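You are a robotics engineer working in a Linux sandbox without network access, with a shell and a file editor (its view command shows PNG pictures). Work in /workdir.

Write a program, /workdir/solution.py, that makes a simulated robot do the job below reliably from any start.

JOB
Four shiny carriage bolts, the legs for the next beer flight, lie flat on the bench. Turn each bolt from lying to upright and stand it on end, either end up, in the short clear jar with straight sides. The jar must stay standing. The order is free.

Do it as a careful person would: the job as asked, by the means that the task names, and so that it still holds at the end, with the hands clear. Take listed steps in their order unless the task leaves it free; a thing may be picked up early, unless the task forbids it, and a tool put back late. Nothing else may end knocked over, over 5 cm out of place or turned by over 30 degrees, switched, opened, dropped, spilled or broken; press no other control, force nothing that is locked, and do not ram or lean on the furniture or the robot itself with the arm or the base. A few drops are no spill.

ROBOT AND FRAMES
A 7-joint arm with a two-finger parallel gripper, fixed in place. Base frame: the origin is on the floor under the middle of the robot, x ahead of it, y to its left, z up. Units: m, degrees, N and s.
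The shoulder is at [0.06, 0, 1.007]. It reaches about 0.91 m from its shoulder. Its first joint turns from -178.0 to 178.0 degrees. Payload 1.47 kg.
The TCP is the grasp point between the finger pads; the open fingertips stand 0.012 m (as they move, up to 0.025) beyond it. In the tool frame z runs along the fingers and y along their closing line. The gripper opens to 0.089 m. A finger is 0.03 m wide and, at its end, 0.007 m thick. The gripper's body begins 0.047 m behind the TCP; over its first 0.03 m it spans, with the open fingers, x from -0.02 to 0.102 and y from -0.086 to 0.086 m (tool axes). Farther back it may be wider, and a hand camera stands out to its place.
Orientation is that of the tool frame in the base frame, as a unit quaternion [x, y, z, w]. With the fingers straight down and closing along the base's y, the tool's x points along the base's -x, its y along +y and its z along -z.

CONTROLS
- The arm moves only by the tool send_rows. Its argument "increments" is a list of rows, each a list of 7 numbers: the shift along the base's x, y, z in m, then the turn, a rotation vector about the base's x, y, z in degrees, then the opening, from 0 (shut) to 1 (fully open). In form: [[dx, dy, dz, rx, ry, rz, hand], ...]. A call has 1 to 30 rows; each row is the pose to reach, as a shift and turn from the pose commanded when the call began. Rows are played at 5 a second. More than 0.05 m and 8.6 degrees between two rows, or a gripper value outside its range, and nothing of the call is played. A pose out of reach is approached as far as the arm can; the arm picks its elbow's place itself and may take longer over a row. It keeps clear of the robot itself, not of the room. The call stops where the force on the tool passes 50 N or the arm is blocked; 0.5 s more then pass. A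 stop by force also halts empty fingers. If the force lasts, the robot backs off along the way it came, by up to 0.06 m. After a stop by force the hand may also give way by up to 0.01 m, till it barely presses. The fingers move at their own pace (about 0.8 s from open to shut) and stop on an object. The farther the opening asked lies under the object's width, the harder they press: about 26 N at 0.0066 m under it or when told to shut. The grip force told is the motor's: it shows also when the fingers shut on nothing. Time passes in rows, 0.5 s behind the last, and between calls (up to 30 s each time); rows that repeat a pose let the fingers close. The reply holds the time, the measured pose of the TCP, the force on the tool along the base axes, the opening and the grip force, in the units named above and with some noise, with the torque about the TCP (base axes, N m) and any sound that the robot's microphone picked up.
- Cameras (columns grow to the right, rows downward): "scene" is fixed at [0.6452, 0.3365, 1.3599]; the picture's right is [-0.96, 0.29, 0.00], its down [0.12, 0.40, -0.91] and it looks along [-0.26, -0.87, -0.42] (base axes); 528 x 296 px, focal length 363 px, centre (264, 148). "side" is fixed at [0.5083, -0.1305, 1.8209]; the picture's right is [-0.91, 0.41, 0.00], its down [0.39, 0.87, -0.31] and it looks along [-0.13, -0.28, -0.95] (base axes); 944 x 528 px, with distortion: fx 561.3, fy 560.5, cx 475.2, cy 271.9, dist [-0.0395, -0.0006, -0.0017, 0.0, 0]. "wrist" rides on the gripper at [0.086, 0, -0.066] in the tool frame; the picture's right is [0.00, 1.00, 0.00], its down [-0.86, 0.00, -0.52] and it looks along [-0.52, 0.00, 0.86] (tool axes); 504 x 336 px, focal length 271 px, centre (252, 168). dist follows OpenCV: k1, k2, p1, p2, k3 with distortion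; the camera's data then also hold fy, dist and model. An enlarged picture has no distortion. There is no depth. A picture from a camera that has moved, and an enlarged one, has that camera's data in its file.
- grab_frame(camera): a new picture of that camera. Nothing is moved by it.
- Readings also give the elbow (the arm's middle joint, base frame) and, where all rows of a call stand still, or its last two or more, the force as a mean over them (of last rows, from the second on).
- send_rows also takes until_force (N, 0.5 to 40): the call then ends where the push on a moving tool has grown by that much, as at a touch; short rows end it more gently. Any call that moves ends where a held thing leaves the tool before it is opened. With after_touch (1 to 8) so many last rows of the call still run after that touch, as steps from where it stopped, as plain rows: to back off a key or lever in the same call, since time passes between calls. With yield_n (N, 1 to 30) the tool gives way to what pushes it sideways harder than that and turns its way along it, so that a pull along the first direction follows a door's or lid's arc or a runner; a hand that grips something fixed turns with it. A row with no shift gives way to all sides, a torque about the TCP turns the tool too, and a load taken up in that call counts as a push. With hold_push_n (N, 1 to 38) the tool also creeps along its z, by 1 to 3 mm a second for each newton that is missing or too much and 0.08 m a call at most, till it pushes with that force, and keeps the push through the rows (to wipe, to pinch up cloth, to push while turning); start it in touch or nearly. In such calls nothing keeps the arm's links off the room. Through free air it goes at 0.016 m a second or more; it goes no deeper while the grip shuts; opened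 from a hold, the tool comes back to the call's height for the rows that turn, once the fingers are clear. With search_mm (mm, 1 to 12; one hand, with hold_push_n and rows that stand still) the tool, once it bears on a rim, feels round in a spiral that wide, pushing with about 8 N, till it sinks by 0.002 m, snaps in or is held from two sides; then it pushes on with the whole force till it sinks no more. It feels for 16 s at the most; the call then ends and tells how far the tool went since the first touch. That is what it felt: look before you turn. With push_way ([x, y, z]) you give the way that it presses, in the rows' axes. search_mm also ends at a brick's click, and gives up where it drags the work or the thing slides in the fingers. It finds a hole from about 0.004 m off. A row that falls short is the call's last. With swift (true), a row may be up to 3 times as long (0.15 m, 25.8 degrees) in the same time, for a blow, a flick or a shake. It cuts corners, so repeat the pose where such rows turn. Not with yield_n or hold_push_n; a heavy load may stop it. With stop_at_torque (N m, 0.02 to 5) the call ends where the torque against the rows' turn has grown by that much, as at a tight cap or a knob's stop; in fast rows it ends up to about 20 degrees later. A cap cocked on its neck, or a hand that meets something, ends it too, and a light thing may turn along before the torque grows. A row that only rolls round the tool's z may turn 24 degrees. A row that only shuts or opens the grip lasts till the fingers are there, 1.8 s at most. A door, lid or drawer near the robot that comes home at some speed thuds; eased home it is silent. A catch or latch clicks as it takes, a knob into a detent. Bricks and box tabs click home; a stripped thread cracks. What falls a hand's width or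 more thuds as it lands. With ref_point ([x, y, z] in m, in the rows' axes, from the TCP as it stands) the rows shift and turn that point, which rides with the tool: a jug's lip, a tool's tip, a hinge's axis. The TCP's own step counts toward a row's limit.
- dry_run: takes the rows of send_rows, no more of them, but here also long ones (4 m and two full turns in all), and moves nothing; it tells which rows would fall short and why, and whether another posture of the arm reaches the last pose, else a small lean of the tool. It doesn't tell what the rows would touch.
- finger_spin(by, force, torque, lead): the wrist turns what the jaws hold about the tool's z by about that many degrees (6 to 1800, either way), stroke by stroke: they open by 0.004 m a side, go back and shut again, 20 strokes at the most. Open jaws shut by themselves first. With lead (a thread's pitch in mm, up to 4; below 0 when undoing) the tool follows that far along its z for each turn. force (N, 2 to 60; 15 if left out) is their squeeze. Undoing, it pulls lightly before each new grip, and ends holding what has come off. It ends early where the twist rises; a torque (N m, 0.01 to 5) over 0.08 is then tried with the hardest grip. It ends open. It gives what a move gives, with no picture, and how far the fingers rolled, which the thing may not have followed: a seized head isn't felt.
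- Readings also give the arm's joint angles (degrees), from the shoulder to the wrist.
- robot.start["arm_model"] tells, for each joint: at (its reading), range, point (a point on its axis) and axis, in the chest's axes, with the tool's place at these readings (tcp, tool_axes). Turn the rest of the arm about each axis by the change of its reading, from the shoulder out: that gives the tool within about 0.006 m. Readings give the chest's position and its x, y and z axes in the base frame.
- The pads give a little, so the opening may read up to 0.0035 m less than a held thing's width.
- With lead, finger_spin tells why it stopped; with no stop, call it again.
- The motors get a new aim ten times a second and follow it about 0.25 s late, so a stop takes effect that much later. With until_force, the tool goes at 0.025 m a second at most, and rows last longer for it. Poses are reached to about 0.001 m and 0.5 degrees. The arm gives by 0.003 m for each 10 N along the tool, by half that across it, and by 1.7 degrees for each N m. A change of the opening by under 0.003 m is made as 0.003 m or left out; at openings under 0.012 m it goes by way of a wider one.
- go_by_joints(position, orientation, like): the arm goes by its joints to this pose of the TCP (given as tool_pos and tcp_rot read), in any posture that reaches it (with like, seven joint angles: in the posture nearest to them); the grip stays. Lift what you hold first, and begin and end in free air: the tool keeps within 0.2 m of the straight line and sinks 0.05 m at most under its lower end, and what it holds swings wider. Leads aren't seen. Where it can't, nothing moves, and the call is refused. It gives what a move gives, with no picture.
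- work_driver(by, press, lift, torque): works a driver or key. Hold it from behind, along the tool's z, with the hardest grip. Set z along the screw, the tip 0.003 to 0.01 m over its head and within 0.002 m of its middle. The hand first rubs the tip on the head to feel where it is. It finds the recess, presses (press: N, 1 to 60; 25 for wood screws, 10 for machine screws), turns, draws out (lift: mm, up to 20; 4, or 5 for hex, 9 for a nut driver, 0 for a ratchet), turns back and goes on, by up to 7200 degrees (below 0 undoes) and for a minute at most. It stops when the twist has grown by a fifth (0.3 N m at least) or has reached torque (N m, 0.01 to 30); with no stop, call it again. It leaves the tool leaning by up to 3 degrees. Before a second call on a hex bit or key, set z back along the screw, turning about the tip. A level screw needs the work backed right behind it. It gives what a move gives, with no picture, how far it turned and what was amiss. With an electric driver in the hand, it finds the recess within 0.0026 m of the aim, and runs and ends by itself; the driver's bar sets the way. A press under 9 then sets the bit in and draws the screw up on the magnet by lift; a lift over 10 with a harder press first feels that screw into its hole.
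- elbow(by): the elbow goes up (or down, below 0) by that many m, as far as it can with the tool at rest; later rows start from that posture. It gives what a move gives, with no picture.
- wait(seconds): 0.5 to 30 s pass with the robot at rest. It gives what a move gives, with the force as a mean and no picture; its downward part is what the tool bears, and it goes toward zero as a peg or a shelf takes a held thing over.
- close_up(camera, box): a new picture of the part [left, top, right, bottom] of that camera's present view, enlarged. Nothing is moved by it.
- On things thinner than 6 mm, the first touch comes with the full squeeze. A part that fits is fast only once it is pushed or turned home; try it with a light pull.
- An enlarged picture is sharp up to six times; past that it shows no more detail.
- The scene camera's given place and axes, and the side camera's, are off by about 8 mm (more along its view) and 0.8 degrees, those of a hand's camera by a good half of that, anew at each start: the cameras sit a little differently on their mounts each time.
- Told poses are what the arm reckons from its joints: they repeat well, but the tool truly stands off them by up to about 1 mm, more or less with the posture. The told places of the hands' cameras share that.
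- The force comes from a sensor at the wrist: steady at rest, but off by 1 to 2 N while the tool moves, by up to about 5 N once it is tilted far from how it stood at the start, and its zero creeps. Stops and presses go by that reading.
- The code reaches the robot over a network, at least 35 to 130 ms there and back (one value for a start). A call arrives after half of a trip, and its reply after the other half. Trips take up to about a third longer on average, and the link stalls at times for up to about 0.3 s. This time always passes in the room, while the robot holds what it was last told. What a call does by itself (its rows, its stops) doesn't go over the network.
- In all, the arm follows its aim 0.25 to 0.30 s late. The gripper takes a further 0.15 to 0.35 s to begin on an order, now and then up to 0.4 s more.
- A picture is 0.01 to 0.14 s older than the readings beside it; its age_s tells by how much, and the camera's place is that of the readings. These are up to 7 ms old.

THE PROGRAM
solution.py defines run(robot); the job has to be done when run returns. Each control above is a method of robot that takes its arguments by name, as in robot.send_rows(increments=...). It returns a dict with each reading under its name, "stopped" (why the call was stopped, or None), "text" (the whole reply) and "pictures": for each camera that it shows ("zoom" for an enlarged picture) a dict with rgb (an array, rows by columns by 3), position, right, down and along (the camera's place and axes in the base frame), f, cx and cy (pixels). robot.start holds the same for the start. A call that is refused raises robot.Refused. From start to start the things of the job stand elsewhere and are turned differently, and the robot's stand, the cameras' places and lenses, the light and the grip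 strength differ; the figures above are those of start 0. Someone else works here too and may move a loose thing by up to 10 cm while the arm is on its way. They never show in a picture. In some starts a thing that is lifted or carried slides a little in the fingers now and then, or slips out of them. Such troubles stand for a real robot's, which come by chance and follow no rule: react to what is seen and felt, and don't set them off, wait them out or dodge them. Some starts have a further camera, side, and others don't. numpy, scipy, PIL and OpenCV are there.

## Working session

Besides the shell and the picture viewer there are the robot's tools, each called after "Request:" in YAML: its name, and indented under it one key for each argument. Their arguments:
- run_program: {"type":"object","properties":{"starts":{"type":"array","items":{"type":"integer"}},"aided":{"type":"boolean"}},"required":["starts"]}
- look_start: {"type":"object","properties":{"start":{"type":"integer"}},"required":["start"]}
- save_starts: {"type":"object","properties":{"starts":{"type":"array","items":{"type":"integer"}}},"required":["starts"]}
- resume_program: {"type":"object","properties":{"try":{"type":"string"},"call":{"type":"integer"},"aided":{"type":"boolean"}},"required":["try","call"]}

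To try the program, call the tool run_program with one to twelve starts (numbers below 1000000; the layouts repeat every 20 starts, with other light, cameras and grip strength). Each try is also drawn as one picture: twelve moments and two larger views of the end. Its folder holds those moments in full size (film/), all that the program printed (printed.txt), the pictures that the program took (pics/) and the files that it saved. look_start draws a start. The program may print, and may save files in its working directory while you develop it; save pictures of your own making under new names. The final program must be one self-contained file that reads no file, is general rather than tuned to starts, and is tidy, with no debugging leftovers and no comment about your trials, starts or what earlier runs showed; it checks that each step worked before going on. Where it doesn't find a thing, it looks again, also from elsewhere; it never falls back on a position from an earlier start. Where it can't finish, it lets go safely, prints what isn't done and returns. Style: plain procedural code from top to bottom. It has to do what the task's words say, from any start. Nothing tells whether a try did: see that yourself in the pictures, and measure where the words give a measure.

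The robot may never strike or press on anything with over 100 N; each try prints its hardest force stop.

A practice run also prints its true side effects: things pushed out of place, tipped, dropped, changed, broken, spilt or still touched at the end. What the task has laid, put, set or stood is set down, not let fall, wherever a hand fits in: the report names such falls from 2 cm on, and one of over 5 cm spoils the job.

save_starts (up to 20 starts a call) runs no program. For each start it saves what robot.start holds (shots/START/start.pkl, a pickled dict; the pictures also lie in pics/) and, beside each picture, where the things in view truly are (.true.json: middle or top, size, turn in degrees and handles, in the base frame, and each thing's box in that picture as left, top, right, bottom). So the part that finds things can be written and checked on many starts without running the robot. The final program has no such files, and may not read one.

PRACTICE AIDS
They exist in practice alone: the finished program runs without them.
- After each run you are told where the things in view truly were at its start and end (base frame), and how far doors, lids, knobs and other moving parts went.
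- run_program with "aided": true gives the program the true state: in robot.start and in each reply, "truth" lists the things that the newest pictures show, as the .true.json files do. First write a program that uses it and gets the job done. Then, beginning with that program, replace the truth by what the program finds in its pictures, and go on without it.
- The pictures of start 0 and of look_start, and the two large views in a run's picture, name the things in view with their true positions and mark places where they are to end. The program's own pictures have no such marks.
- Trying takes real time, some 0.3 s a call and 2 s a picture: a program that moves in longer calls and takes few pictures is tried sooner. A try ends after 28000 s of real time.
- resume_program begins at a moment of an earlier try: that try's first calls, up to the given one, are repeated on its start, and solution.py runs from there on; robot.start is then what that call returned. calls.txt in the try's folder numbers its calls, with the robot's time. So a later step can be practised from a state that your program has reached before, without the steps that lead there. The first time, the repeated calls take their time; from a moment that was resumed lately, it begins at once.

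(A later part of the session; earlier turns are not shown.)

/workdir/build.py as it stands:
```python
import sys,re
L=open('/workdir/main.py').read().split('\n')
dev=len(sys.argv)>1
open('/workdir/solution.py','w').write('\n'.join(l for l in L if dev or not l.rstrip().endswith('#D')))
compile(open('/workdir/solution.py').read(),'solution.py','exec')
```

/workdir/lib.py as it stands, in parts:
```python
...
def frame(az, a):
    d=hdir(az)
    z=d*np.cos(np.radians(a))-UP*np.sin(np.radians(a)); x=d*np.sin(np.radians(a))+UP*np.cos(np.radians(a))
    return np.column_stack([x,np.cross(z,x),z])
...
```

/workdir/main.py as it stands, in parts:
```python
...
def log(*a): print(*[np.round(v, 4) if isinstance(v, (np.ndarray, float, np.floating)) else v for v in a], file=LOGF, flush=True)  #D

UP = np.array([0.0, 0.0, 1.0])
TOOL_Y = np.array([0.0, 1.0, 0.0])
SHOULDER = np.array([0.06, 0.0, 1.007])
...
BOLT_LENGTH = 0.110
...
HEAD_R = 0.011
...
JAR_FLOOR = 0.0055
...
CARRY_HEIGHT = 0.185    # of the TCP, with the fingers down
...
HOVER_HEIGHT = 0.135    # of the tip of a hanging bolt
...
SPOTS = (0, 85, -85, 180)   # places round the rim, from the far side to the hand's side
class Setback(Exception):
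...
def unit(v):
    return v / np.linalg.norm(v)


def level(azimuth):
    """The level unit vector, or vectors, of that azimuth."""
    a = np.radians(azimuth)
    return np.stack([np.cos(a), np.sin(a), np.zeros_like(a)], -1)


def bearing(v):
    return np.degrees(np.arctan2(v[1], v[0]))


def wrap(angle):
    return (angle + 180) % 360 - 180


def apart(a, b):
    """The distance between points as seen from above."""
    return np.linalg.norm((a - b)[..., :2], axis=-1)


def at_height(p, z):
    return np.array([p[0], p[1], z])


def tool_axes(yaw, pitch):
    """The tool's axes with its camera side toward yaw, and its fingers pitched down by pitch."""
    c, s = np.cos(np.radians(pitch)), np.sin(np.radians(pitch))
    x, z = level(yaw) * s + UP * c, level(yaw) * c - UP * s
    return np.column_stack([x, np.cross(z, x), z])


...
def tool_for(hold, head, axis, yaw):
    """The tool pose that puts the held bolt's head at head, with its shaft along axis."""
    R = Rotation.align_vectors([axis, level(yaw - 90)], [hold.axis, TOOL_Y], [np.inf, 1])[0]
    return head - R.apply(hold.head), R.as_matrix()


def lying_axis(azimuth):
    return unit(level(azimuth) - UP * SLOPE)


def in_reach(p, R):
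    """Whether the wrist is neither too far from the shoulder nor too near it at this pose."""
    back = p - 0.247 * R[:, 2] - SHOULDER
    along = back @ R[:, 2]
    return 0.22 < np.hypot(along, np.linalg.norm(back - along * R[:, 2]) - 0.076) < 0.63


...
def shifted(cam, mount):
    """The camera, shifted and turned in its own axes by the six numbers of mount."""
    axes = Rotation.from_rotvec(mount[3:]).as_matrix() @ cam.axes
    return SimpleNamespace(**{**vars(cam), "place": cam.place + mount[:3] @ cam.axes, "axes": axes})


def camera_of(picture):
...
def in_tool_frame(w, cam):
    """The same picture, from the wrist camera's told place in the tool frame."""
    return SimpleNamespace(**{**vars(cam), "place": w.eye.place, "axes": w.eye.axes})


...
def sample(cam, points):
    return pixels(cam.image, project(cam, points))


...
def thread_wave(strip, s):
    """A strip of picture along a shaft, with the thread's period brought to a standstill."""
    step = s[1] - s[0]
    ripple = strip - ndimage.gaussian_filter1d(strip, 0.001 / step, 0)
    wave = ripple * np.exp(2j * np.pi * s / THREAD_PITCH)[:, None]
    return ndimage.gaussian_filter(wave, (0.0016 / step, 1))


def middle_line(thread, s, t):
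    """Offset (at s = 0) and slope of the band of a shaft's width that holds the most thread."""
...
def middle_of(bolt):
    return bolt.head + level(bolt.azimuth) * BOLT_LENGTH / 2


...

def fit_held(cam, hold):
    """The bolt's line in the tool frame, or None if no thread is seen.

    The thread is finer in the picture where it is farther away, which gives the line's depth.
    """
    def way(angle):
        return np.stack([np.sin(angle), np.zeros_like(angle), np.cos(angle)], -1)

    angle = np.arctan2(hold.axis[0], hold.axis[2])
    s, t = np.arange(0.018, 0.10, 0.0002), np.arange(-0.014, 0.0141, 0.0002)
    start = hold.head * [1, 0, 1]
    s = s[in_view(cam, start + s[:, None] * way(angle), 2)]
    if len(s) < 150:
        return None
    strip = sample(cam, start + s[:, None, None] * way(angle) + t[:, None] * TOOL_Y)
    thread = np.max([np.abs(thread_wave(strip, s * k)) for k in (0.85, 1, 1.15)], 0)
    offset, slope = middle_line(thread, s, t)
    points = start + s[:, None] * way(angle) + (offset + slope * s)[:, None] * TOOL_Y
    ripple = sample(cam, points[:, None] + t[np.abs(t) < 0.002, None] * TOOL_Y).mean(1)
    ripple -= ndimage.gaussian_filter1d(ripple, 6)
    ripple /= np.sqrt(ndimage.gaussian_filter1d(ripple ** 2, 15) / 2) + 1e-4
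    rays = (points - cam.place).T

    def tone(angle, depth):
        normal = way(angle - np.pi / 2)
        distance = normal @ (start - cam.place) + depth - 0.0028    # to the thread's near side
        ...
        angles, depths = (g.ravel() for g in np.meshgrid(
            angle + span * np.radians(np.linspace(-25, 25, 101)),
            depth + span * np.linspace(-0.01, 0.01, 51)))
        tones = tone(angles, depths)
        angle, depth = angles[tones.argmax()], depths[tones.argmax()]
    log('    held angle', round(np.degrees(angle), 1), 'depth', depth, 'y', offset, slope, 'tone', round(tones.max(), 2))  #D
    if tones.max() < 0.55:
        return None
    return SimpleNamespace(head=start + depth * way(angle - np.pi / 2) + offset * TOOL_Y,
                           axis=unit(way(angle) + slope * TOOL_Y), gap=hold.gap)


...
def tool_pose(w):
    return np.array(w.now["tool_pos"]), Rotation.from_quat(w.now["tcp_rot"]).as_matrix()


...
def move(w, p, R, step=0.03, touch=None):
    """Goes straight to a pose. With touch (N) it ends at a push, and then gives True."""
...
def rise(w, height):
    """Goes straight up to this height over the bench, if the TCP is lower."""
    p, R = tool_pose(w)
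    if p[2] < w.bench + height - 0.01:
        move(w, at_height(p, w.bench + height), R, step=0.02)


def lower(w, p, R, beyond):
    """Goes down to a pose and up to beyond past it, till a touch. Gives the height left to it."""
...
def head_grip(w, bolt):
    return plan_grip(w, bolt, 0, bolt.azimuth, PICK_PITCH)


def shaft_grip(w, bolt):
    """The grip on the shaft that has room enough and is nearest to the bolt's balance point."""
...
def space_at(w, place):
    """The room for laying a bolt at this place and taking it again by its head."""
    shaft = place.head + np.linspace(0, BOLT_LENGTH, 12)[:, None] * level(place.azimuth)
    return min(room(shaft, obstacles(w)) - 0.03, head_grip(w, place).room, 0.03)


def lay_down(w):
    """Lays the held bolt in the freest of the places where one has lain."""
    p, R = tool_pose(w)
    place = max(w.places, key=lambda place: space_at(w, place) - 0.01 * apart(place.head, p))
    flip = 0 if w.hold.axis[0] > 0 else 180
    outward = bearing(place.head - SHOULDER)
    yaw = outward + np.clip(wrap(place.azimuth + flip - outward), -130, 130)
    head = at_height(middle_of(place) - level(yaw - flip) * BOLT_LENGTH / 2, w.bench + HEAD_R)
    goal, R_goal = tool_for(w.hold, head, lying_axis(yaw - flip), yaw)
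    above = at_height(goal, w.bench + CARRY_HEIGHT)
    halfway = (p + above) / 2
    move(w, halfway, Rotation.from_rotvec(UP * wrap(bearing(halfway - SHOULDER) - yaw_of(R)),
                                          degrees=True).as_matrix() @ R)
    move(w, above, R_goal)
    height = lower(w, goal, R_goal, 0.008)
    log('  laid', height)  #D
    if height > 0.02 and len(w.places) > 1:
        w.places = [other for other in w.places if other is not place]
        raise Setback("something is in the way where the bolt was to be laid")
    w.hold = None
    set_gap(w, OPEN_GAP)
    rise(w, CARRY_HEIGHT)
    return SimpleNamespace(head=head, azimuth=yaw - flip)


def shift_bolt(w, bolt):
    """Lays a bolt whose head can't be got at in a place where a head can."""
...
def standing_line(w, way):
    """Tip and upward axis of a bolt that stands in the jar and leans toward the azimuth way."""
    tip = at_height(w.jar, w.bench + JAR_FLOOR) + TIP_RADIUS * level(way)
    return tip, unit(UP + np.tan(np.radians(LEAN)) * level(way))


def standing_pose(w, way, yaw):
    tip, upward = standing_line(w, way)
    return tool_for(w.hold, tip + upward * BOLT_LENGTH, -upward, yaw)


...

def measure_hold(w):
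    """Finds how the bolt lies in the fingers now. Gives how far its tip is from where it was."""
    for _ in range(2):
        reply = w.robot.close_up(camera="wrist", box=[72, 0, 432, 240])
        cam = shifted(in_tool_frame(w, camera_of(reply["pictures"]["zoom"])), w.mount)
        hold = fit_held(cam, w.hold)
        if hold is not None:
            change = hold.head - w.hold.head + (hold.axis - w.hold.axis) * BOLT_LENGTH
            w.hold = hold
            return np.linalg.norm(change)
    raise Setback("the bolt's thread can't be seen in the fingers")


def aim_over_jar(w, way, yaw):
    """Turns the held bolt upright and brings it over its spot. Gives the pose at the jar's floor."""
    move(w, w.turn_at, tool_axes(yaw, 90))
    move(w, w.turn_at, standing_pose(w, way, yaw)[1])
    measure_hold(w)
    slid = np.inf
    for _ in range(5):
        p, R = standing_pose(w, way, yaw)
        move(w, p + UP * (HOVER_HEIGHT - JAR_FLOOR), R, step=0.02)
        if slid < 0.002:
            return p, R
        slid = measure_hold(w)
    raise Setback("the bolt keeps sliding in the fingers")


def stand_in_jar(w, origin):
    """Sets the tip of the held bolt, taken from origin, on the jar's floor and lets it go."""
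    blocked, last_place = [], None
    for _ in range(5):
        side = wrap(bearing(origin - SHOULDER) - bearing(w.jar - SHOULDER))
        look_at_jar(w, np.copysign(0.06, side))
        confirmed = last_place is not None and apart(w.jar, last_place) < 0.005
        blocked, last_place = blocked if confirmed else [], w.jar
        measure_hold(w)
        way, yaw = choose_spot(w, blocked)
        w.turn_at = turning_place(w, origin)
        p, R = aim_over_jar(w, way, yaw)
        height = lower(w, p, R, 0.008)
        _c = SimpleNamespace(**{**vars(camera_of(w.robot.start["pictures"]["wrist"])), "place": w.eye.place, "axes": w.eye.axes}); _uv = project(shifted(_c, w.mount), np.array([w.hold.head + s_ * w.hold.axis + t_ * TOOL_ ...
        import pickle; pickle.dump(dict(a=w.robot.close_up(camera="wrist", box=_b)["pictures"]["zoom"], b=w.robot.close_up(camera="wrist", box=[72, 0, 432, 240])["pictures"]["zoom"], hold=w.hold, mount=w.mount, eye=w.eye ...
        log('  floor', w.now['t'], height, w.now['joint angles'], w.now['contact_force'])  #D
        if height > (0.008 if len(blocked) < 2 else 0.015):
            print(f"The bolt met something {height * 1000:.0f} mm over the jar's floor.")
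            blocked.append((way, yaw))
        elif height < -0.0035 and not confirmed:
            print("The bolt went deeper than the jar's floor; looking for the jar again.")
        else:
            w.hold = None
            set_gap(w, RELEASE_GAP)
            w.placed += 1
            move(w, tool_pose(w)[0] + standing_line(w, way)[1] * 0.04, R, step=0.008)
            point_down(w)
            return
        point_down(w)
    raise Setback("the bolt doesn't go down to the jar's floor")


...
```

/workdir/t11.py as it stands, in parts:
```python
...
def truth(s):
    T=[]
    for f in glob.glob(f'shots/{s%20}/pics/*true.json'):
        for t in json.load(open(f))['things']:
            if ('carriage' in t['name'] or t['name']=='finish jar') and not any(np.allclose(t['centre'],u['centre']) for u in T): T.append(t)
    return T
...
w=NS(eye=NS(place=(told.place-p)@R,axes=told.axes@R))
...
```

```bash
cd /workdir && python3 - <<'E'
s=open('main.py').read()
L=[l for l in s.split('\n') if not (l.strip().startswith('_c = Simple') or l.strip().startswith('import pickle; pickle.dump(dict(a='))]
s='\n'.join(L)
def rep(a,b):
    global s
    assert s.count(a)==1,(s.count(a),a)
    s=s.replace(a,b)
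rep('''def fit_held(cam, hold):
''','''def thread_pattern(cam, head, axis):
    """The look of the thread near the head of a bolt on this line, evened out in contrast."""
    s, t = np.arange(0.012, 0.046, 0.0002), np.arange(-0.0056, 0.0057, 0.0002)
    wave = thread_wave(sample(cam, head + s[:, None, None] * axis + t[:, None] * TOOL_Y), s)
    return wave / (np.sqrt((np.abs(wave) ** 2).mean(1, keepdims=True)) + 1e-4)


def fit_held(cam, hold):
''')
rep('''    angle = np.arctan2(hold.axis[0], hold.axis[2])
''','''    angle, sideways = np.arctan2(hold.axis[0], hold.axis[2]), hold.axis[1]
''')
rep('''    strip = sample(cam, start + s[:, None, None] * way(angle) + t[:, None] * TOOL_Y)
    thread = np.max([np.abs(thread_wave(strip, s * k)) for k in (0.85, 1, 1.15)], 0)
    offset, slope = middle_line(thread, s, t)
''','''    line = start + s[:, None] * (way(angle) + sideways * TOOL_Y)
    strip = sample(cam, line[:, None] + t[:, None] * TOOL_Y)
    thread = np.max([np.abs(thread_wave(strip, s * k)) for k in (0.85, 1, 1.15)], 0)
    offset, slope = np.add(middle_line(thread, s, t), [0, sideways])
''')
rep('''    return SimpleNamespace(head=start + depth * way(angle - np.pi / 2) + offset * TOOL_Y,
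                           axis=unit(way(angle) + slope * TOOL_Y), gap=hold.gap)
''','''    head = start + depth * way(angle - np.pi / 2) + offset * TOOL_Y
    axis = unit(way(angle) + slope * TOOL_Y)
    return SimpleNamespace(head=head, axis=axis, gap=hold.gap,
                           pattern=thread_pattern(cam, head, axis))
''')
rep('''def measure_hold(w):
''','''def view_of_hold(w):
    """An enlarged picture of what the fingers hold, with its camera in the tool frame."""
    reply = w.robot.close_up(camera="wrist", box=[72, 0, 432, 240])
    return shifted(in_tool_frame(w, camera_of(reply["pictures"]["zoom"])), w.mount)


def has_slid(w):
    """Whether the bolt has moved in the fingers since it was measured. Works through glass."""
    pattern = thread_pattern(view_of_hold(w), w.hold.head, w.hold.axis)
    log('    likeness', round((pattern * w.hold.pattern.conj()).mean().real, 2))  #D
    return (pattern * w.hold.pattern.conj()).mean().real < 0.35


def measure_hold(w):
''')
rep('''        reply = w.robot.close_up(camera="wrist", box=[72, 0, 432, 240])
        cam = shifted(in_tool_frame(w, camera_of(reply["pictures"]["zoom"])), w.mount)
        hold = fit_held(cam, w.hold)
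''','''        hold = fit_held(view_of_hold(w), w.hold)
''')
rep('''    """Turns the held bolt upright and brings it over its spot. Gives the pose at the jar's floor."""
    move(w, w.turn_at, tool_axes(yaw, 90))
    move(w, w.turn_at, standing_pose(w, way, yaw)[1])
''','''    """Brings the hanging bolt over its spot. Gives the tool's pose for the jar's floor."""
''')
rep('''def stand_in_jar(w, origin):
''','''def lower_into_jar(w, way, yaw):
    """Lowers the hanging bolt till it touches. Gives its tip's height over the jar's floor."""
    for tries_left in (2, 1, 0):
        p, R = aim_over_jar(w, way, yaw)
        height = lower(w, p, R, 0.008)
        if height > 0.008 or not tries_left or not has_slid(w):
            return height
        print("The bolt slid in the fingers on its way down; aiming it again.")
        move(w, p + UP * (HOVER_HEIGHT - JAR_FLOOR), R, step=0.01)


def stand_in_jar(w, origin):
''')
rep('''        p, R = aim_over_jar(w, way, yaw)
        height = lower(w, p, R, 0.008)
        log(''','''        move(w, w.turn_at, tool_axes(yaw, 90))
        move(w, w.turn_at, standing_pose(w, way, yaw)[1])
        height = lower_into_jar(w, way, yaw)
        log(''')
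rep('''            move(w, tool_pose(w)[0] + standing_line(w, way)[1] * 0.04, R, step=0.008)
''','''            p, R = tool_pose(w)
            move(w, p + standing_line(w, way)[1] * 0.04, R, step=0.008)
''')
open('main.py','w').write(s)
E
python3 build.py dev; grep -n "def aim_over_jar" -A75 main.py
```

```text
878:def aim_over_jar(w, way, yaw):
879-    """Brings the hanging bolt over its spot. Gives the tool's pose for the jar's floor."""
880-    measure_hold(w)
881-    slid = np.inf
882-    for _ in range(5):
883-        p, R = standing_pose(w, way, yaw)
884-        move(w, p + UP * (HOVER_HEIGHT - JAR_FLOOR), R, step=0.02)
885-        if slid < 0.002:
886-            return p, R
887-        slid = measure_hold(w)
888-    raise Setback("the bolt keeps sliding in the fingers")
889-
890-
891-def lower_into_jar(w, way, yaw):
892-    """Lowers the hanging bolt till it touches. Gives its tip's height over the jar's floor."""
893-    for tries_left in (2, 1, 0):
894-        p, R = aim_over_jar(w, way, yaw)
895-        height = lower(w, p, R, 0.008)
896-        if height > 0.008 or not tries_left or not has_slid(w):
897-            return height
898-        print("The bolt slid in the fingers on its way down; aiming it again.")
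899-        move(w, p + UP * (HOVER_HEIGHT - JAR_FLOOR), R, step=0.01)
900-
901-
902-def stand_in_jar(w, origin):
903-    """Sets the tip of the held bolt, taken from origin, on the jar's floor and lets it go."""
904-    blocked, last_place = [], None
905-    for _ in range(5):
906-        side = wrap(bearing(origin - SHOULDER) - bearing(w.jar - SHOULDER))
907-        look_at_jar(w, np.copysign(0.06, side))
908-        confirmed = last_place is not None and apart(w.jar, last_place) < 0.005
909-        blocked, last_place = blocked if confirmed else [], w.jar
910-        measure_hold(w)
911-        way, yaw = choose_spot(w, blocked)
912-        w.turn_at = turning_place(w, origin)
913-        move(w, w.turn_at, tool_axes(yaw, 90))
914-        move(w, w.turn_at, standing_pose(w, way, yaw)[1])
915-        height = lower_into_jar(w, way, yaw)
916-        log('  floor', w.now['t'], height, w.now['joint angles'], w.now['contact_force'])  #D
917-        if height > (0.008 if len(blocked) < 2 else 0.015):
918-            print(f"The bolt met something {height * 1000:.0f} mm over the jar's floor.")
919-            blocked.append((way, yaw))
920-        elif height < -0.0035 and not confirmed:
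921-            print("The bolt went deeper than the jar's floor; looking for the jar again.")
922-        else:
923-            w.hold = None
924-            set_gap(w, RELEASE_GAP)
925-            w.placed += 1
926-            p, R = tool_pose(w)
927-            move(w, p + standing_line(w, way)[1] * 0.04, R, step=0.008)
928-            point_down(w)
929-            return
930-        point_down(w)
931-    raise Setback("the bolt doesn't go down to the jar's floor")
932-
933-
934-# ---------------------------------------------------------------- the job
935-
936-def do_next_bolt(w):
937-    """Takes the bolt with the most room at its head to the jar, or to a better place."""
938-    bolt = max(w.lying, key=lambda bolt: min(head_grip(w, bolt).room, 0.05)
939-               - 0.01 * apart(bolt.head, w.jar))
940-    w.lying = [other for other in w.lying if other is not bolt]
941-    w.opening = OPEN_GAP / FULL_GAP
942-    if abs(w.now["joint angles"][2]) > 20:      # the elbow has wandered to one side
943-        take_plain_posture(w)
944-        log('  posture', w.now['t'], w.now['joint angles'])  #D
945-    bolt = look_at_bolt(w, bolt)
946-    grip = head_grip(w, bolt)
947-    log('bolt', w.now['t'], bolt.head, 'room', grip.room)  #D
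948-    if grip.room < 0.008:
949-        shift_bolt(w, bolt)
950-        return
951-    pick_up(w, bolt, grip)
952-    stand_in_jar(w, bolt.head)
953-    for aside in (0.0, 0.06, -0.06):
```

```bash
cd /workdir && cat >> solution.py <<'E'

_real = has_slid
_n = [0]
def has_slid(w):
    _n[0] += 1
    return _real(w) or _n[0] % 2 == 1
E
```

```text
(no output)
```

Request:
run_program:
  starts: [73,57,76]
  aided: true

```text
start 73: the program ran to its end; ended at 348 s after 193 calls; force stops 0; side effects: none; picture: runs/019_start73/film.png
truly, at the start (base frame, m): new carriage bolt middle [0.673, -0.178, 0.868], turned -135.0 degrees; finish jar middle [0.247, -0.358, 0.902], turned -114.0 degrees; new carriage bolt middle [0.588, -0.263, 0.868], turned -135.0 degrees; new carriage bolt middle [0.404, -0.447, 0.868], turned -135.0 degrees; new carriage bolt middle [0.32, -0.532, 0.868], turned -135.0 degrees
truly, at the end (base frame, m): new carriage bolt middle [0.255, -0.373, 0.922], turned -45.0 degrees; finish jar middle [0.247, -0.358, 0.902], turned -114.0 degrees; new carriage bolt middle [0.234, -0.369, 0.922], turned -59.0 degrees; new carriage bolt middle [0.26, -0.349, 0.922], turned -61.0 degrees; new carriage bolt middle [0.235, -0.347, 0.922], turned -31.0 degrees
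truly, parts that move: start button slides from 0 (shut) to 3 (open) mm: -0 at the start, -0 to -0 on the way, -0 at the end; stop button slides from 0 (shut) to 5 (open) mm: 0 at the start, 0 to 0 on the way, 0 at the end; router power switch turns from 0 (shut) to 90 (open) degrees: 0 at the start, 0 to 0 on the way, 0 at the end; program dial turns from 0 (shut) to 90 (open) degrees: 0 at the start, 0 to 0 on the way, 0 at the end; second hold-down clamp turns from 0 (shut) to 90 (open) degrees: 0 at the start, 0 to 0 on the way, 0 at the end; inner cupboard door turns from 0 (shut) to 100 (open) degrees: 0 at the start, 0 to 0 on the way, 0 at the end
The bolt slid in the fingers on its way down; aiming it again.
The bolt slid in the fingers on its way down; aiming it again.
The bolt slid in the fingers on its way down; aiming it again.
The bolt slid in the fingers on its way down; aiming it again.
Done: all four bolts stand in the jar.

start 57: the program ran to its end; ended at 346 s after 190 calls; force stops 0; side effects: none; picture: runs/019_start57/film.png
truly, at the start (base frame, m): new carriage bolt middle [0.602, -0.249, 0.868], turned -135.0 degrees; finish jar middle [0.476, -0.402, 0.902], turned 160.0 degrees; new carriage bolt middle [0.518, -0.334, 0.868], turned -135.0 degrees; new carriage bolt middle [0.334, -0.517, 0.868], turned -135.0 degrees; new carriage bolt middle [0.249, -0.602, 0.868], turned -135.0 degrees
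truly, at the end (base frame, m): new carriage bolt middle [0.461, -0.397, 0.922], turned -6.0 degrees; finish jar middle [0.476, -0.402, 0.902], turned 160.0 degrees; new carriage bolt middle [0.481, -0.386, 0.922], turned -16.0 degrees; new carriage bolt middle [0.473, -0.419, 0.922], turned -6.0 degrees; new carriage bolt middle [0.491, -0.406, 0.922], turned -38.0 degrees; start button middle [0.454, -0.659, 0.926], slid to -0.0 (shut 0.0, open 0.003); second hold-down clamp middle [0.62, -0.627, 0.948], turned to 0.0 degrees (shut 0.0, open 90.0); stop button middle [0.412, -0.701, 0.935], slid to 0.0 (shut 0.0, open 0.005); router power switch middle [0.499, -0.703, 0.932], turned to 0.0 degrees (shut 0.0, open 90.0); program dial middle [0.46, -0.742, 0.932], turned to 0.0 degrees (shut 0.0, open 90.0)
truly, parts that move: start button slides from 0 (shut) to 3 (open) mm: -0 at the start, -0 to -0 on the way, -0 at the end; second hold-down clamp turns from 0 (shut) to 90 (open) degrees: 0 at the start, 0 to 0 on the way, 0 at the end; first hold-down clamp turns from 0 (shut) to 90 (open) degrees: 0 at the start, 0 to 0 on the way, 0 at the end; router power switch turns from 0 (shut) to 90 (open) degrees: 0 at the start, 0 to 0 on the way, 0 at the end; stop button slides from 0 (shut) to 5 (open) mm: 0 at the start, 0 to 0 on the way, 0 at the end; program dial turns from 0 (shut) to 90 (open) degrees: 0 at the start, 0 to 0 on the way, 0 at the end; top supply drawer slides from 0 (shut) to 360 (open) mm: 0 at the start, 0 to 0 on the way, 0 at the end; second clamp stud slides from 0 (shut) to 3 (open) mm: 0 at the start, 0 to 0 on the way, 0 at the end
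The bolt slid in the fingers on its way down; aiming it again.
The bolt slid in the fingers on its way down; aiming it again.
The bolt slid in the fingers on its way down; aiming it again.
The bolt slid in the fingers on its way down; aiming it again.
Done: all four bolts stand in the jar.

start 76: the program ran to its end; ended at 473 s after 248 calls; force stops 0; side effects: none; picture: runs/019_start76/film.png
truly, at the start (base frame, m): new carriage bolt middle [0.638, -0.284, 0.868], turned -135.0 degrees; finish jar middle [0.479, -0.222, 0.902], turned -119.0 degrees; new carriage bolt middle [0.553, -0.369, 0.868], turned -135.0 degrees; new carriage bolt middle [0.369, -0.553, 0.868], turned -135.0 degrees; new carriage bolt middle [0.284, -0.638, 0.868], turned -135.0 degrees
truly, at the end (base frame, m): new carriage bolt middle [0.463, -0.221, 0.922], turned 9.0 degrees; finish jar middle [0.479, -0.222, 0.902], turned -119.0 degrees; new carriage bolt middle [0.484, -0.207, 0.922], turned -10.0 degrees; new carriage bolt middle [0.476, -0.239, 0.922], turned -11.0 degrees; new carriage bolt middle [0.495, -0.229, 0.922], turned -31.0 degrees
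truly, parts that move: start button slides from 0 (shut) to 3 (open) mm: -0 at the start, -0 to -0 on the way, -0 at the end; stop button slides from 0 (shut) to 5 (open) mm: 0 at the start, 0 to 0 on the way, 0 at the end; second hold-down clamp turns from 0 (shut) to 90 (open) degrees: 0 at the start, 0 to 0 on the way, 0 at the end; first hold-down clamp turns from 0 (shut) to 90 (open) degrees: 0 at the start, 0 to 0 on the way, 0 at the end; router power switch turns from 0 (shut) to 90 (open) degrees: 0 at the start, 0 to 0 on the way, 0 at the end; program dial turns from 0 (shut) to 90 (open) degrees: 0 at the start, 0 to 0 on the way, 0 at the end; top supply drawer slides from 0 (shut) to 360 (open) mm: 0 at the start, 0 to 0 on the way, 0 at the end
The bolt slid in the fingers on its way down; aiming it again.
The bolt slid in the fingers on its way down; aiming it again.
The bolt slid in the fingers on its way down; aiming it again.
Setback: the arm fell short of its pose.
Setback: the arm fell short of its pose.
Setback: the arm fell short of its pose.
Setback: the arm fell short of its pose.
Setback: the arm fell short of its pose.
The bolt slid in the fingers on its way down; aiming it again.
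Done: all four bolts stand in the jar.
```

```bash
cd /workdir && python3 build.py dev; grep -v "fit_lying\|guesses\|head 0\|held angle" runs/019_start76/log.txt | cut -c1-520 | tail -75
```

```text
SETBACK 363.9 the arm fell short of its pose
  short t: 366.8
tool_pos: [0.367, -0.5507, 1.0958]
tcp_rot: [0.925, -0.379, -0.001, 0.001]
contact_force: [0.5, -0.2, -0.4]
torque: [0.03, 0.05, 0.0]
finger_gap: 0.0329
grip_force: 0.1
joint angles: [-56.2, 50.2, -22.4, 21.2, 18.1, 109.9, -20.0]
elbow: [0.1859, -0.2239, 1.157]
out of reach, approached as far as the arm can: row 1 (row 1: the arm is stretched; short by 0.015 m and 0.0 degrees)
joints allow a turn about the tool's z of: [200.0, -160.0]
chest position: [0.0001, -0.0, 1.0069]
chest axes: [[1.0, 0.0, 0.0], [0.0, 1.0, 0.0], [0.0, 0.0, 1.0]]
SETBACK 366.8 the arm fell short of its pose
  short t: 369.3
tool_pos: [0.367, -0.5498, 1.0971]
tcp_rot: [0.925, -0.38, 0.0, 0.001]
contact_force: [0.0, -0.1, 0.5]
torque: [0.03, -0.02, 0.01]
finger_gap: 0.0329
grip_force: 0.2
joint angles: [-56.6, 51.1, -22.5, 19.2, 18.5, 110.9, -19.8]
elbow: [0.1849, -0.227, 1.1529]
out of reach, approached as far as the arm can: row 1 (row 1: the arm is stretched; short by 0.013 m and 0.0 degrees)
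joints allow a turn about the tool's z of: [200.0, -160.0]
chest position: [0.0001, -0.0, 1.0069]
chest axes: [[1.0, 0.0, 0.0], [0.0, 1.0, 0.0], [0.0, 0.0, 1.0]]
SETBACK 369.3 the arm fell short of its pose
  short t: 371.8
tool_pos: [0.3661, -0.5492, 1.0992]
tcp_rot: [0.925, -0.379, 0.0, 0.001]
contact_force: [0.1, -0.1, 0.1]
torque: [0.05, -0.01, 0.0]
finger_gap: 0.0329
grip_force: 0.1
joint angles: [-56.1, 49.8, -22.8, 21.5, 18.3, 110.1, -20.2]
elbow: [0.1849, -0.2229, 1.159]
out of reach, approached as far as the arm can: row 1 (row 1: the arm is stretched; short by 0.011 m and 0.0 degrees)
joints allow a turn about the tool's z of: [200.0, -160.0]
chest position: [0.0001, -0.0, 1.0069]
chest axes: [[1.0, 0.0, 0.0], [0.0, 1.0, 0.0], [0.0, 0.0, 1.0]]
SETBACK 371.8 the arm fell short of its pose
  short t: 374.1
tool_pos: [0.3663, -0.5489, 1.1002]
tcp_rot: [0.925, -0.379, 0.0, 0.001]
contact_force: [0.1, -0.2, 0.1]
torque: [0.04, 0.0, 0.0]
finger_gap: 0.0329
grip_force: 0.0
joint angles: [-55.6, 48.9, -23.0, 23.0, 18.1, 109.5, -20.3]
elbow: [0.186, -0.22, 1.1629]
out of reach, approached as far as the arm can: row 1 (row 1: the arm is stretched; short by 0.01 m and 0.0 degrees)
joints allow a turn about the tool's z of: [200.0, -160.0]
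chest position: [0.0001, -0.0, 1.0069]
chest axes: [[1.0, 0.0, 0.0], [0.0, 1.0, 0.0], [0.0, 0.0, 1.0]]
SETBACK 374.1 the arm fell short of its pose
    jar [ 0.4799 -0.2212  0.8601] score 0.26 3
survey 0 0.55 -48.8233
  bolt [ 0.3338 -0.5164  0.8711] -44.6 0.8612
    jar [ 0.4801 -0.2214  0.8601] score 0.27 3
  close [ 0.3342 -0.5171  0.8711] -44.6 0.8614 moved 0.0008
bolt 393.9 [ 0.3342 -0.5171  0.8711] room 0.2228
  stop 404.9 stopped in row 9: the force on the tool changed by as much as was asked; the commanded pose now lies on the row's line, as far along as the tool got [0.334, -0.5167, 0.8885] [-0.3, -0.8, 0.3]
  touch 0.0004 [-57.3, 16.6, -6.2, 115.3, 14.3, 31.7, -29.5]
  gap 0.0217
    jar [ 0.4795 -0.2232  0.8605] score 0.3 3
  spot -180 0 cost 1.8487 way -281.013
  stop 437.3 stopped in row 12: the force on the tool changed by as much as was asked; the commanded pose now lies on the row's line, as far along as the tool got [0.4873, -0.1839, 0.9727] [1.3, -1.4, 0.3]
    likeness 0.84
  stop 452.5 stopped in row 12: the force on the tool changed by as much as was asked; the commanded pose now lies on the row's line, as far along as the tool got [0.4876, -0.1834, 0.9729] [1.2, -1.5, 0.4]
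    likeness 0.83
  floor 452.5 -0.0019 [-13.4, 16.0, 21.6, 119.7, -70.7, 96.2, -40.5] [1.2, -1.5, 0.4]
    jar [ 0.4809 -0.2222  0.8605] score 0.21 4
END 472.9 4 4
```

```bash
cd /workdir && grep -v "fit_lying\|guesses\|head 0\|held angle\|^chest\|^torque\|^contact\|^grip_f\|^finger\|^tcp\|^elbow\|^joints allow" runs/019_start76/log.txt | cut -c1-260 | head -75; grep -v "fit_lying\|guesses\|head 0\|held angle" runs/015_start56/log.txt | cut -c1-260 | grep -n -i "shift\|short\|setback\|laid"
```

```text
mount [-0.9079 -1.1499  2.1034  2.3989 -1.9328 -6.1133] 0.409
survey 0 0.55 -56.6889
  bolt [ 0.6038 -0.2492  0.871 ] -45.0 0.8626
  bolt [ 0.5182 -0.3341  0.871 ] -44.7 0.8624
  bolt [ 0.3347 -0.516   0.871 ] -45.1 0.862
  bolt [ 0.2501 -0.5994  0.871 ] -45.4 0.8611
    jar [ 0.4811 -0.2254  0.8622] score 0.21 0
    jar [ 0.2903 -0.209   0.8622] score 0.06 0
    jar [ 0.1479 -0.2938  0.8622] score 0.06 0
survey -12 0.42 -48.8233
    jar [ 0.4803 -0.2248  0.8622] score 0.23 0
refine [-2.0336 -1.6111  2.2921  6.7986 -9.9978 -3.7211] 0.0014 0.0006
    jar [ 0.4805 -0.2214  0.8622] score 0.53 0
  posture 39.1 [-47.4, -21.2, -1.2, 105.9, -0.4, 70.3, 0.4]
  close [ 0.3315 -0.516   0.8732] -44.7 0.861 moved 0.0032
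bolt 41.5 [ 0.3315 -0.516   0.8732] room 0.0388
  stop 53.0 stopped in row 12: the force on the tool changed by as much as was asked; the commanded pose now lies on the row's line, as far along as the tool got [0.3313, -0.5159, 0.8887] [0.0, -0.6, 0.1]
  touch -0.0015 [-55.4, 16.5, -8.5, 115.3, 15.3, 32.3, -30.3]
  gap 0.022
    jar [ 0.4791 -0.2228  0.8607] score 0.47 0
  spot 0 0 cost 0.0 way -101.0494
  stop 87.2 stopped in row 12: the force on the tool changed by as much as was asked; the commanded pose now lies on the row's line, as far along as the tool got [0.4787, -0.2265, 0.9785] [1.1, -1.9, 0.4]
    likeness 0.91
  stop 102.3 stopped in row 12: the force on the tool changed by as much as was asked; the commanded pose now lies on the row's line, as far along as the tool got [0.4791, -0.2263, 0.9787] [1.1, -1.9, 0.5]
    likeness 0.87
  floor 102.3 -0.0012 [-14.8, 5.6, 11.3, 122.8, -62.8, 77.8, -52.0] [1.1, -1.9, 0.5]
    jar [ 0.4809 -0.2222  0.8607] score 0.46 1
  close [ 0.2471 -0.6009  0.8717] -44.7 0.8612 moved 0.0033
bolt 124.2 [ 0.2471 -0.6009  0.8717] room 0.3024
  stop 135.9 stopped in row 11: the force on the tool changed by as much as was asked; the commanded pose now lies on the row's line, as far along as the tool got [0.2465, -0.6003, 0.8885] [-0.1, -0.6, 0.5]
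  touch -0.0002 [-55.9, 26.5, -21.7, 101.8, 28.8, 40.6, -49.6]
  gap 0.022
    jar [ 0.4791 -0.2232  0.8605] score 0.43 1
  spot 85 -20 cost 0.6667 way -16.0725
  stop 169.8 stopped in row 12: the force on the tool changed by as much as was asked; the commanded pose now lies on the row's line, as far along as the tool got [0.5104, -0.2134, 0.9749] [1.6, -1.1, 0.9]
    likeness 0.93
  stop 185.0 stopped in row 11: the force on the tool changed by as much as was asked; the commanded pose now lies on the row's line, as far along as the tool got [0.5103, -0.2137, 0.9747] [1.6, -1.1, 0.7]
    likeness 0.93
  floor 185.0 -0.0018 [-0.7, 31.6, 0.2, 91.6, -54.3, 105.1, -53.9] [1.6, -1.1, 0.7]
    jar [ 0.4789 -0.2214  0.8605] score 0.37 2
  close [ 0.6008 -0.2465  0.8715] -45.0 0.861 moved 0.004
bolt 205.3 [ 0.6008 -0.2465  0.8715] room 0.0035
  shift 0.0472 90 [-0.0399 -0.      0.0155]
  stop 217.3 stopped in row 11: the force on the tool changed by as much as was asked; the commanded pose now lies on the row's line, as far along as the tool got [0.6294, -0.2748, 0.8851] [-0.3, 0.1, 0.6]
  touch -0.0004 [-17.8, 36.6, -10.9, 79.7, 7.0, 64.5, 15.2]
  gap 0.0091
  stop 238.5 stopped in row 12: the force on the tool changed by as much as was asked; the commanded pose now lies on the row's line, as far along as the tool got [0.3599, -0.5439, 0.8865] [-0.1, 0.0, 0.7]
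  laid -0.0001
  close [ 0.3331 -0.5165  0.8711] -44.7 0.8611 moved 0.0017
bolt 244.8 [ 0.3331 -0.5165  0.8711] room 0.1819
  stop 256.0 stopped in row 10: the force on the tool changed by as much as was asked; the commanded pose now lies on the row's line, as far along as the tool got [0.3327, -0.5161, 0.8885] [-0.4, -0.4, 0.2]
  touch 0.0004 [-44.8, 17.4, -19.6, 115.0, 21.2, 33.1, -33.9]
  gap 0.0217
    jar [ 0.4791 -0.2228  0.8605] score 0.39 2
  spot -85 20 cost 0.6667 way -186.0494
  stop 289.7 stopped in row 13: the force on the tool changed by as much as was asked; the commanded pose now lies on the row's line, as far along as the tool got [0.4545, -0.2018, 0.9746] [0.9, -1.8, -0.2]
    likeness 0.94
  stop 305.2 stopped in row 12: the force on the tool changed by as much as was asked; the commanded pose now lies on the row's line, as far along as the tool got [0.4553, -0.202, 0.9747] [0.8, -1.8, 0.0]
    likeness 0.91
  floor 305.2 -0.0019 [-16.3, -9.3, 14.9, 145.6, -83.2, 64.8, -39.7] [0.8, -1.8, 0.0]
    jar [ 0.4801 -0.221   0.8605] score 0.28 3
  close [ 0.5158 -0.3312  0.8715] -45.1 0.8612 moved 0.0038
bolt 326.4 [ 0.5158 -0.3312  0.8715] room 0.0038
  shift 0.0704 90 [-0.0499  0.      0.0155]
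  stop 338.0 stopped in row 11: the force on the tool changed by as much as was asked; the commanded pose now lies on the row's line, as far along as the tool got [0.552, -0.3667, 0.8851] [-0.3, 0.1, 0.3]
  touch -0.0004 [-19.1, 33.8, -23.0, 86.6, 14.2, 62.3, 0.1]
  gap 0.0091
  stop 358.2 stopped in row 10: the force on the tool changed by as much as was asked; the commanded pose now lies on the row's line, as far along as the tool got [0.3678, -0.5512, 0.8868] [0.4, 0.1, 0.4]
  laid 0.0002
  short t: 363.9
tool_pos: [0.3679, -0.5515, 1.094]
joint angles: [-56.3, 50.5, -22.0, 20.9, 17.8, 109.8, -19.8]
out of reach, approached as far as the arm can: row 4 (row 4: the arm is stretched; short by 0.016 m and 0.0 degrees)
SETBACK 363.9 the arm fell short of its pose
  short t: 366.8
32:  shift 0.0438 90 [-0.0499 -0.      0.0155]
37:  laid -0.0002
50:  shift 0.0645 90 [-0.0399  0.      0.0155]
55:  laid 0.0
```

```bash
cd /workdir && python3 - <<'E'
s=open('main.py').read()
def rep(a,b):
    global s
    assert s.count(a)==1,(s.count(a),a)
    s=s.replace(a,b)
rep('''    """Goes straight up to this height over the bench, if the TCP is lower."""
    p, R = tool_pose(w)
    if p[2] < w.bench + height - 0.01:
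        move(w, at_height(p, w.bench + height), R, step=0.02)
''','''    """Goes up to this height over the bench, if the TCP is lower; at full stretch also inward."""
    p, R = tool_pose(w)
    if p[2] < w.bench + height - 0.01:
        goal = at_height(p, w.bench + height)
        while not in_reach(goal, R) and apart(goal, SHOULDER) > 0.55:
            goal -= 0.005 * level(bearing(goal - SHOULDER))
        move(w, goal, R, step=0.02)
''')
rep('''def lay_down(w):
    """Lays the held bolt in the freest of the places where one has lain."""
    p, R = tool_pose(w)
    place = max(w.places, key=lambda place: space_at(w, place) - 0.01 * apart(place.head, p))
    flip = 0 if w.hold.axis[0] > 0 else 180
    outward = bearing(place.head - SHOULDER)
    yaw = outward + np.clip(wrap(place.azimuth + flip - outward), -130, 130)
    head = at_height(middle_of(place) - level(yaw - flip) * BOLT_LENGTH / 2, w.bench + HEAD_R)
    goal, R_goal = tool_for(w.hold, head, lying_axis(yaw - flip), yaw)
''','''def plan_laying(w, place):
    """The tool pose that lays the held bolt at this place, and how the bolt will lie then."""
    flip = 0 if w.hold.axis[0] > 0 else 180
    outward = bearing(place.head - SHOULDER)
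    yaw = outward + np.clip(wrap(place.azimuth + flip - outward), -130, 130)
    head = at_height(middle_of(place) - level(yaw - flip) * BOLT_LENGTH / 2, w.bench + HEAD_R)
    p, R = tool_for(w.hold, head, lying_axis(yaw - flip), yaw)
    return p, R, SimpleNamespace(head=head, azimuth=yaw - flip)


def lay_down(w):
    """Lays the held bolt in the freest of the places where one has lain. Gives how it lies."""
    p, R = tool_pose(w)

    def worth(place):
        goal, R_goal, _ = plan_laying(w, place)
        reachable = in_reach(at_height(goal, w.bench + CARRY_HEIGHT), R_goal)
        return space_at(w, place) - 0.01 * apart(place.head, p) - (0 if reachable else 0.02)

    place = max(w.places, key=worth)
    goal, R_goal, laid = plan_laying(w, place)
''')
rep('''    return SimpleNamespace(head=head, azimuth=yaw - flip)


def shift_bolt''','''    return laid


def shift_bolt''')
open('main.py','w').write(s)
E
cat > t15.py <<'E'
from t11 import *
# planned order, shifts and reach margins for every layout
def stretch(p,R):
    back = p - 0.247 * R[:, 2] - m.SHOULDER; along = back @ R[:, 2]
    return np.hypot(along, np.linalg.norm(back - along * R[:, 2]) - 0.076)
for s in range(20):
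    T=truth(s)
    jar=[m.at_height(np.array(t['centre']),0.86) for t in T if t['name']=='finish jar'][0]
    B=[NS(head=m.at_height(np.array(t['centre']),0.871)-0.054*m.level(-45.),azimuth=-45.) for t in T if 'carriage' in t['name']]
    W=NS(jar=jar,lying=B,standing=[],bench=0.86,places=[],hold=None,placed=0,eye=w.eye); out=[]
    while W.lying:
        b=max(W.lying,key=lambda b:min(m.head_grip(W,b).room,0.05)-0.01*m.apart(b.head,W.jar)); W.lying=[o for o in W.lying if o is not b]
        g=m.head_grip(W,b)
        if g.room<0.008:
            g=m.shaft_grip(W,b); W.hold=g.hold; W.places.append(b)
            o=[(round(m.space_at(W,pl),3),round(stretch(m.at_height(m.plan_laying(W,pl)[0],0.86+m.CARRY_HEIGHT),m.plan_laying(W,pl)[1]),3)) for pl in W.places]
            out.append(f'SHIFT room {g.room:.3f} {[(float(a),float(c)) for a,c in o]}')
        else:
            W.places.append(b); out.append(f'{g.room:.3f}/{stretch(m.at_height(g.p,0.86+m.CARRY_HEIGHT),g.R):.2f}')
        way,yaw=None,None
        k=len(W.standing); tip,up=m.standing_line(W,m.bearing(jar-m.SHOULDER)-70+m.SPOTS[k]); W.standing.append(NS(head=tip+up*.11,tip=tip))
    print(s,' | '.join(out))
E
python3 t15.py
```

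```text
0 0.042/0.49 | 0.146/0.53 | 0.042/0.49 | 0.218/0.53
1 0.042/0.46 | 0.302/0.51 | 0.015/0.48 | 0.010/0.44
2 0.042/0.41 | 0.299/0.45 | 0.021/0.46 | SHIFT room 0.029 [(0.03, 0.528), (0.03, 0.562), (0.021, 0.568), (-0.011, 0.531)]
3 0.042/0.40 | 0.302/0.44 | 0.013/0.43 | SHIFT room 0.041 [(0.03, 0.521), (0.03, 0.55), (0.013, 0.539), (-0.009, 0.582)]
4 0.042/0.45 | 0.172/0.49 | 0.042/0.45 | 0.188/0.50
5 0.042/0.45 | 0.042/0.42 | 0.213/0.46 | SHIFT room 0.047 [(0.03, 0.562), (0.03, 0.531), (0.03, 0.568), (-0.009, 0.528)]
6 0.042/0.40 | 0.209/0.43 | 0.042/0.49 | SHIFT room 0.021 [(0.03, 0.519), (0.03, 0.545), (0.03, 0.589), (-0.014, 0.544)]
7 0.042/0.46 | 0.042/0.41 | 0.260/0.45 | SHIFT room 0.020 [(0.03, 0.568), (0.03, 0.528), (0.03, 0.562), (-0.014, 0.531)]
8 0.042/0.44 | 0.195/0.48 | 0.042/0.51 | 0.008/0.46
9 0.042/0.44 | 0.302/0.47 | 0.028/0.52 | SHIFT room 0.065 [(0.03, 0.562), (0.03, 0.586), (0.028, 0.627), (-0.007, 0.584)]
10 0.042/0.45 | 0.182/0.49 | 0.042/0.50 | SHIFT room 0.036 [(0.03, 0.569), (0.03, 0.602), (0.03, 0.607), (0.001, 0.572)]
11 0.042/0.45 | 0.302/0.50 | 0.012/0.45 | SHIFT room 0.076 [(0.03, 0.572), (0.03, 0.607), (0.012, 0.569), (0.005, 0.602)]
12 0.042/0.53 | 0.042/0.49 | 0.210/0.53 | 0.013/0.49
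13 0.042/0.47 | 0.302/0.52 | 0.021/0.47 | 0.014/0.44
14 0.042/0.49 | 0.042/0.45 | 0.272/0.50 | SHIFT room 0.032 [(0.03, 0.602), (0.03, 0.572), (0.03, 0.607), (-0.01, 0.569)]
15 0.042/0.40 | 0.158/0.43 | 0.042/0.43 | 0.180/0.49
16 0.042/0.50 | 0.302/0.55 | SHIFT room 0.047 [(0.03, 0.623), (0.03, 0.661), (0.006, 0.607)] | SHIFT room 0.067 [(0.03, 0.614), (0.03, 0.653), (0.006, 0.598), (0.004, 0.624)]
17 0.042/0.46 | 0.215/0.51 | 0.042/0.48 | 0.031/0.44
18 0.042/0.44 | 0.042/0.48 | 0.034/0.40 | 0.028/0.43
19 0.042/0.40 | 0.204/0.44 | 0.042/0.48 | SHIFT room 0.021 [(0.03, 0.53), (0.03, 0.558), (0.03, 0.59), (-0.021, 0.547)]
```

```bash
cd /workdir && python3 build.py && cp main.py main_v4.py; awk 'length>100{print FILENAME": "FNR": "length}' solution.py; python3 -m pyflakes solution.py 2>&1 | head; grep -n "log\b\|LOGF\|open(\|pickle\|truth\|#D" solution.py; python3 - <<'E'
import ast,re
s=open('/workdir/solution.py').read(); t=ast.parse(s)
names=[n.name for n in t.body if isinstance(n,(ast.FunctionDef,ast.ClassDef))]+[x.id for n in t.body if isinstance(n,ast.Assign) for x in n.targets]
print([n for n in names if len(re.findall(r'\b'+n+r'\b',s))<2])
for f in t.body:
    if isinstance(f,ast.FunctionDef):
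        st={n.id for n in ast.walk(f) if isinstance(n,ast.Name) and isinstance(n.ctx,ast.Store)}|{a.arg for a in f.args.args}
        ld={n.id for n in ast.walk(f) if isinstance(n,ast.Name) and isinstance(n.ctx,ast.Load)}
        if st-ld-{'_'}: print(f.name,st-ld)
E
wc -l solution.py
```

```text
solution.py: 322: 101
solution.py: 844: 102
python3.13: No module named pyflakes
156:    light = np.log(rgb + 10)
[]
1012 solution.py
```

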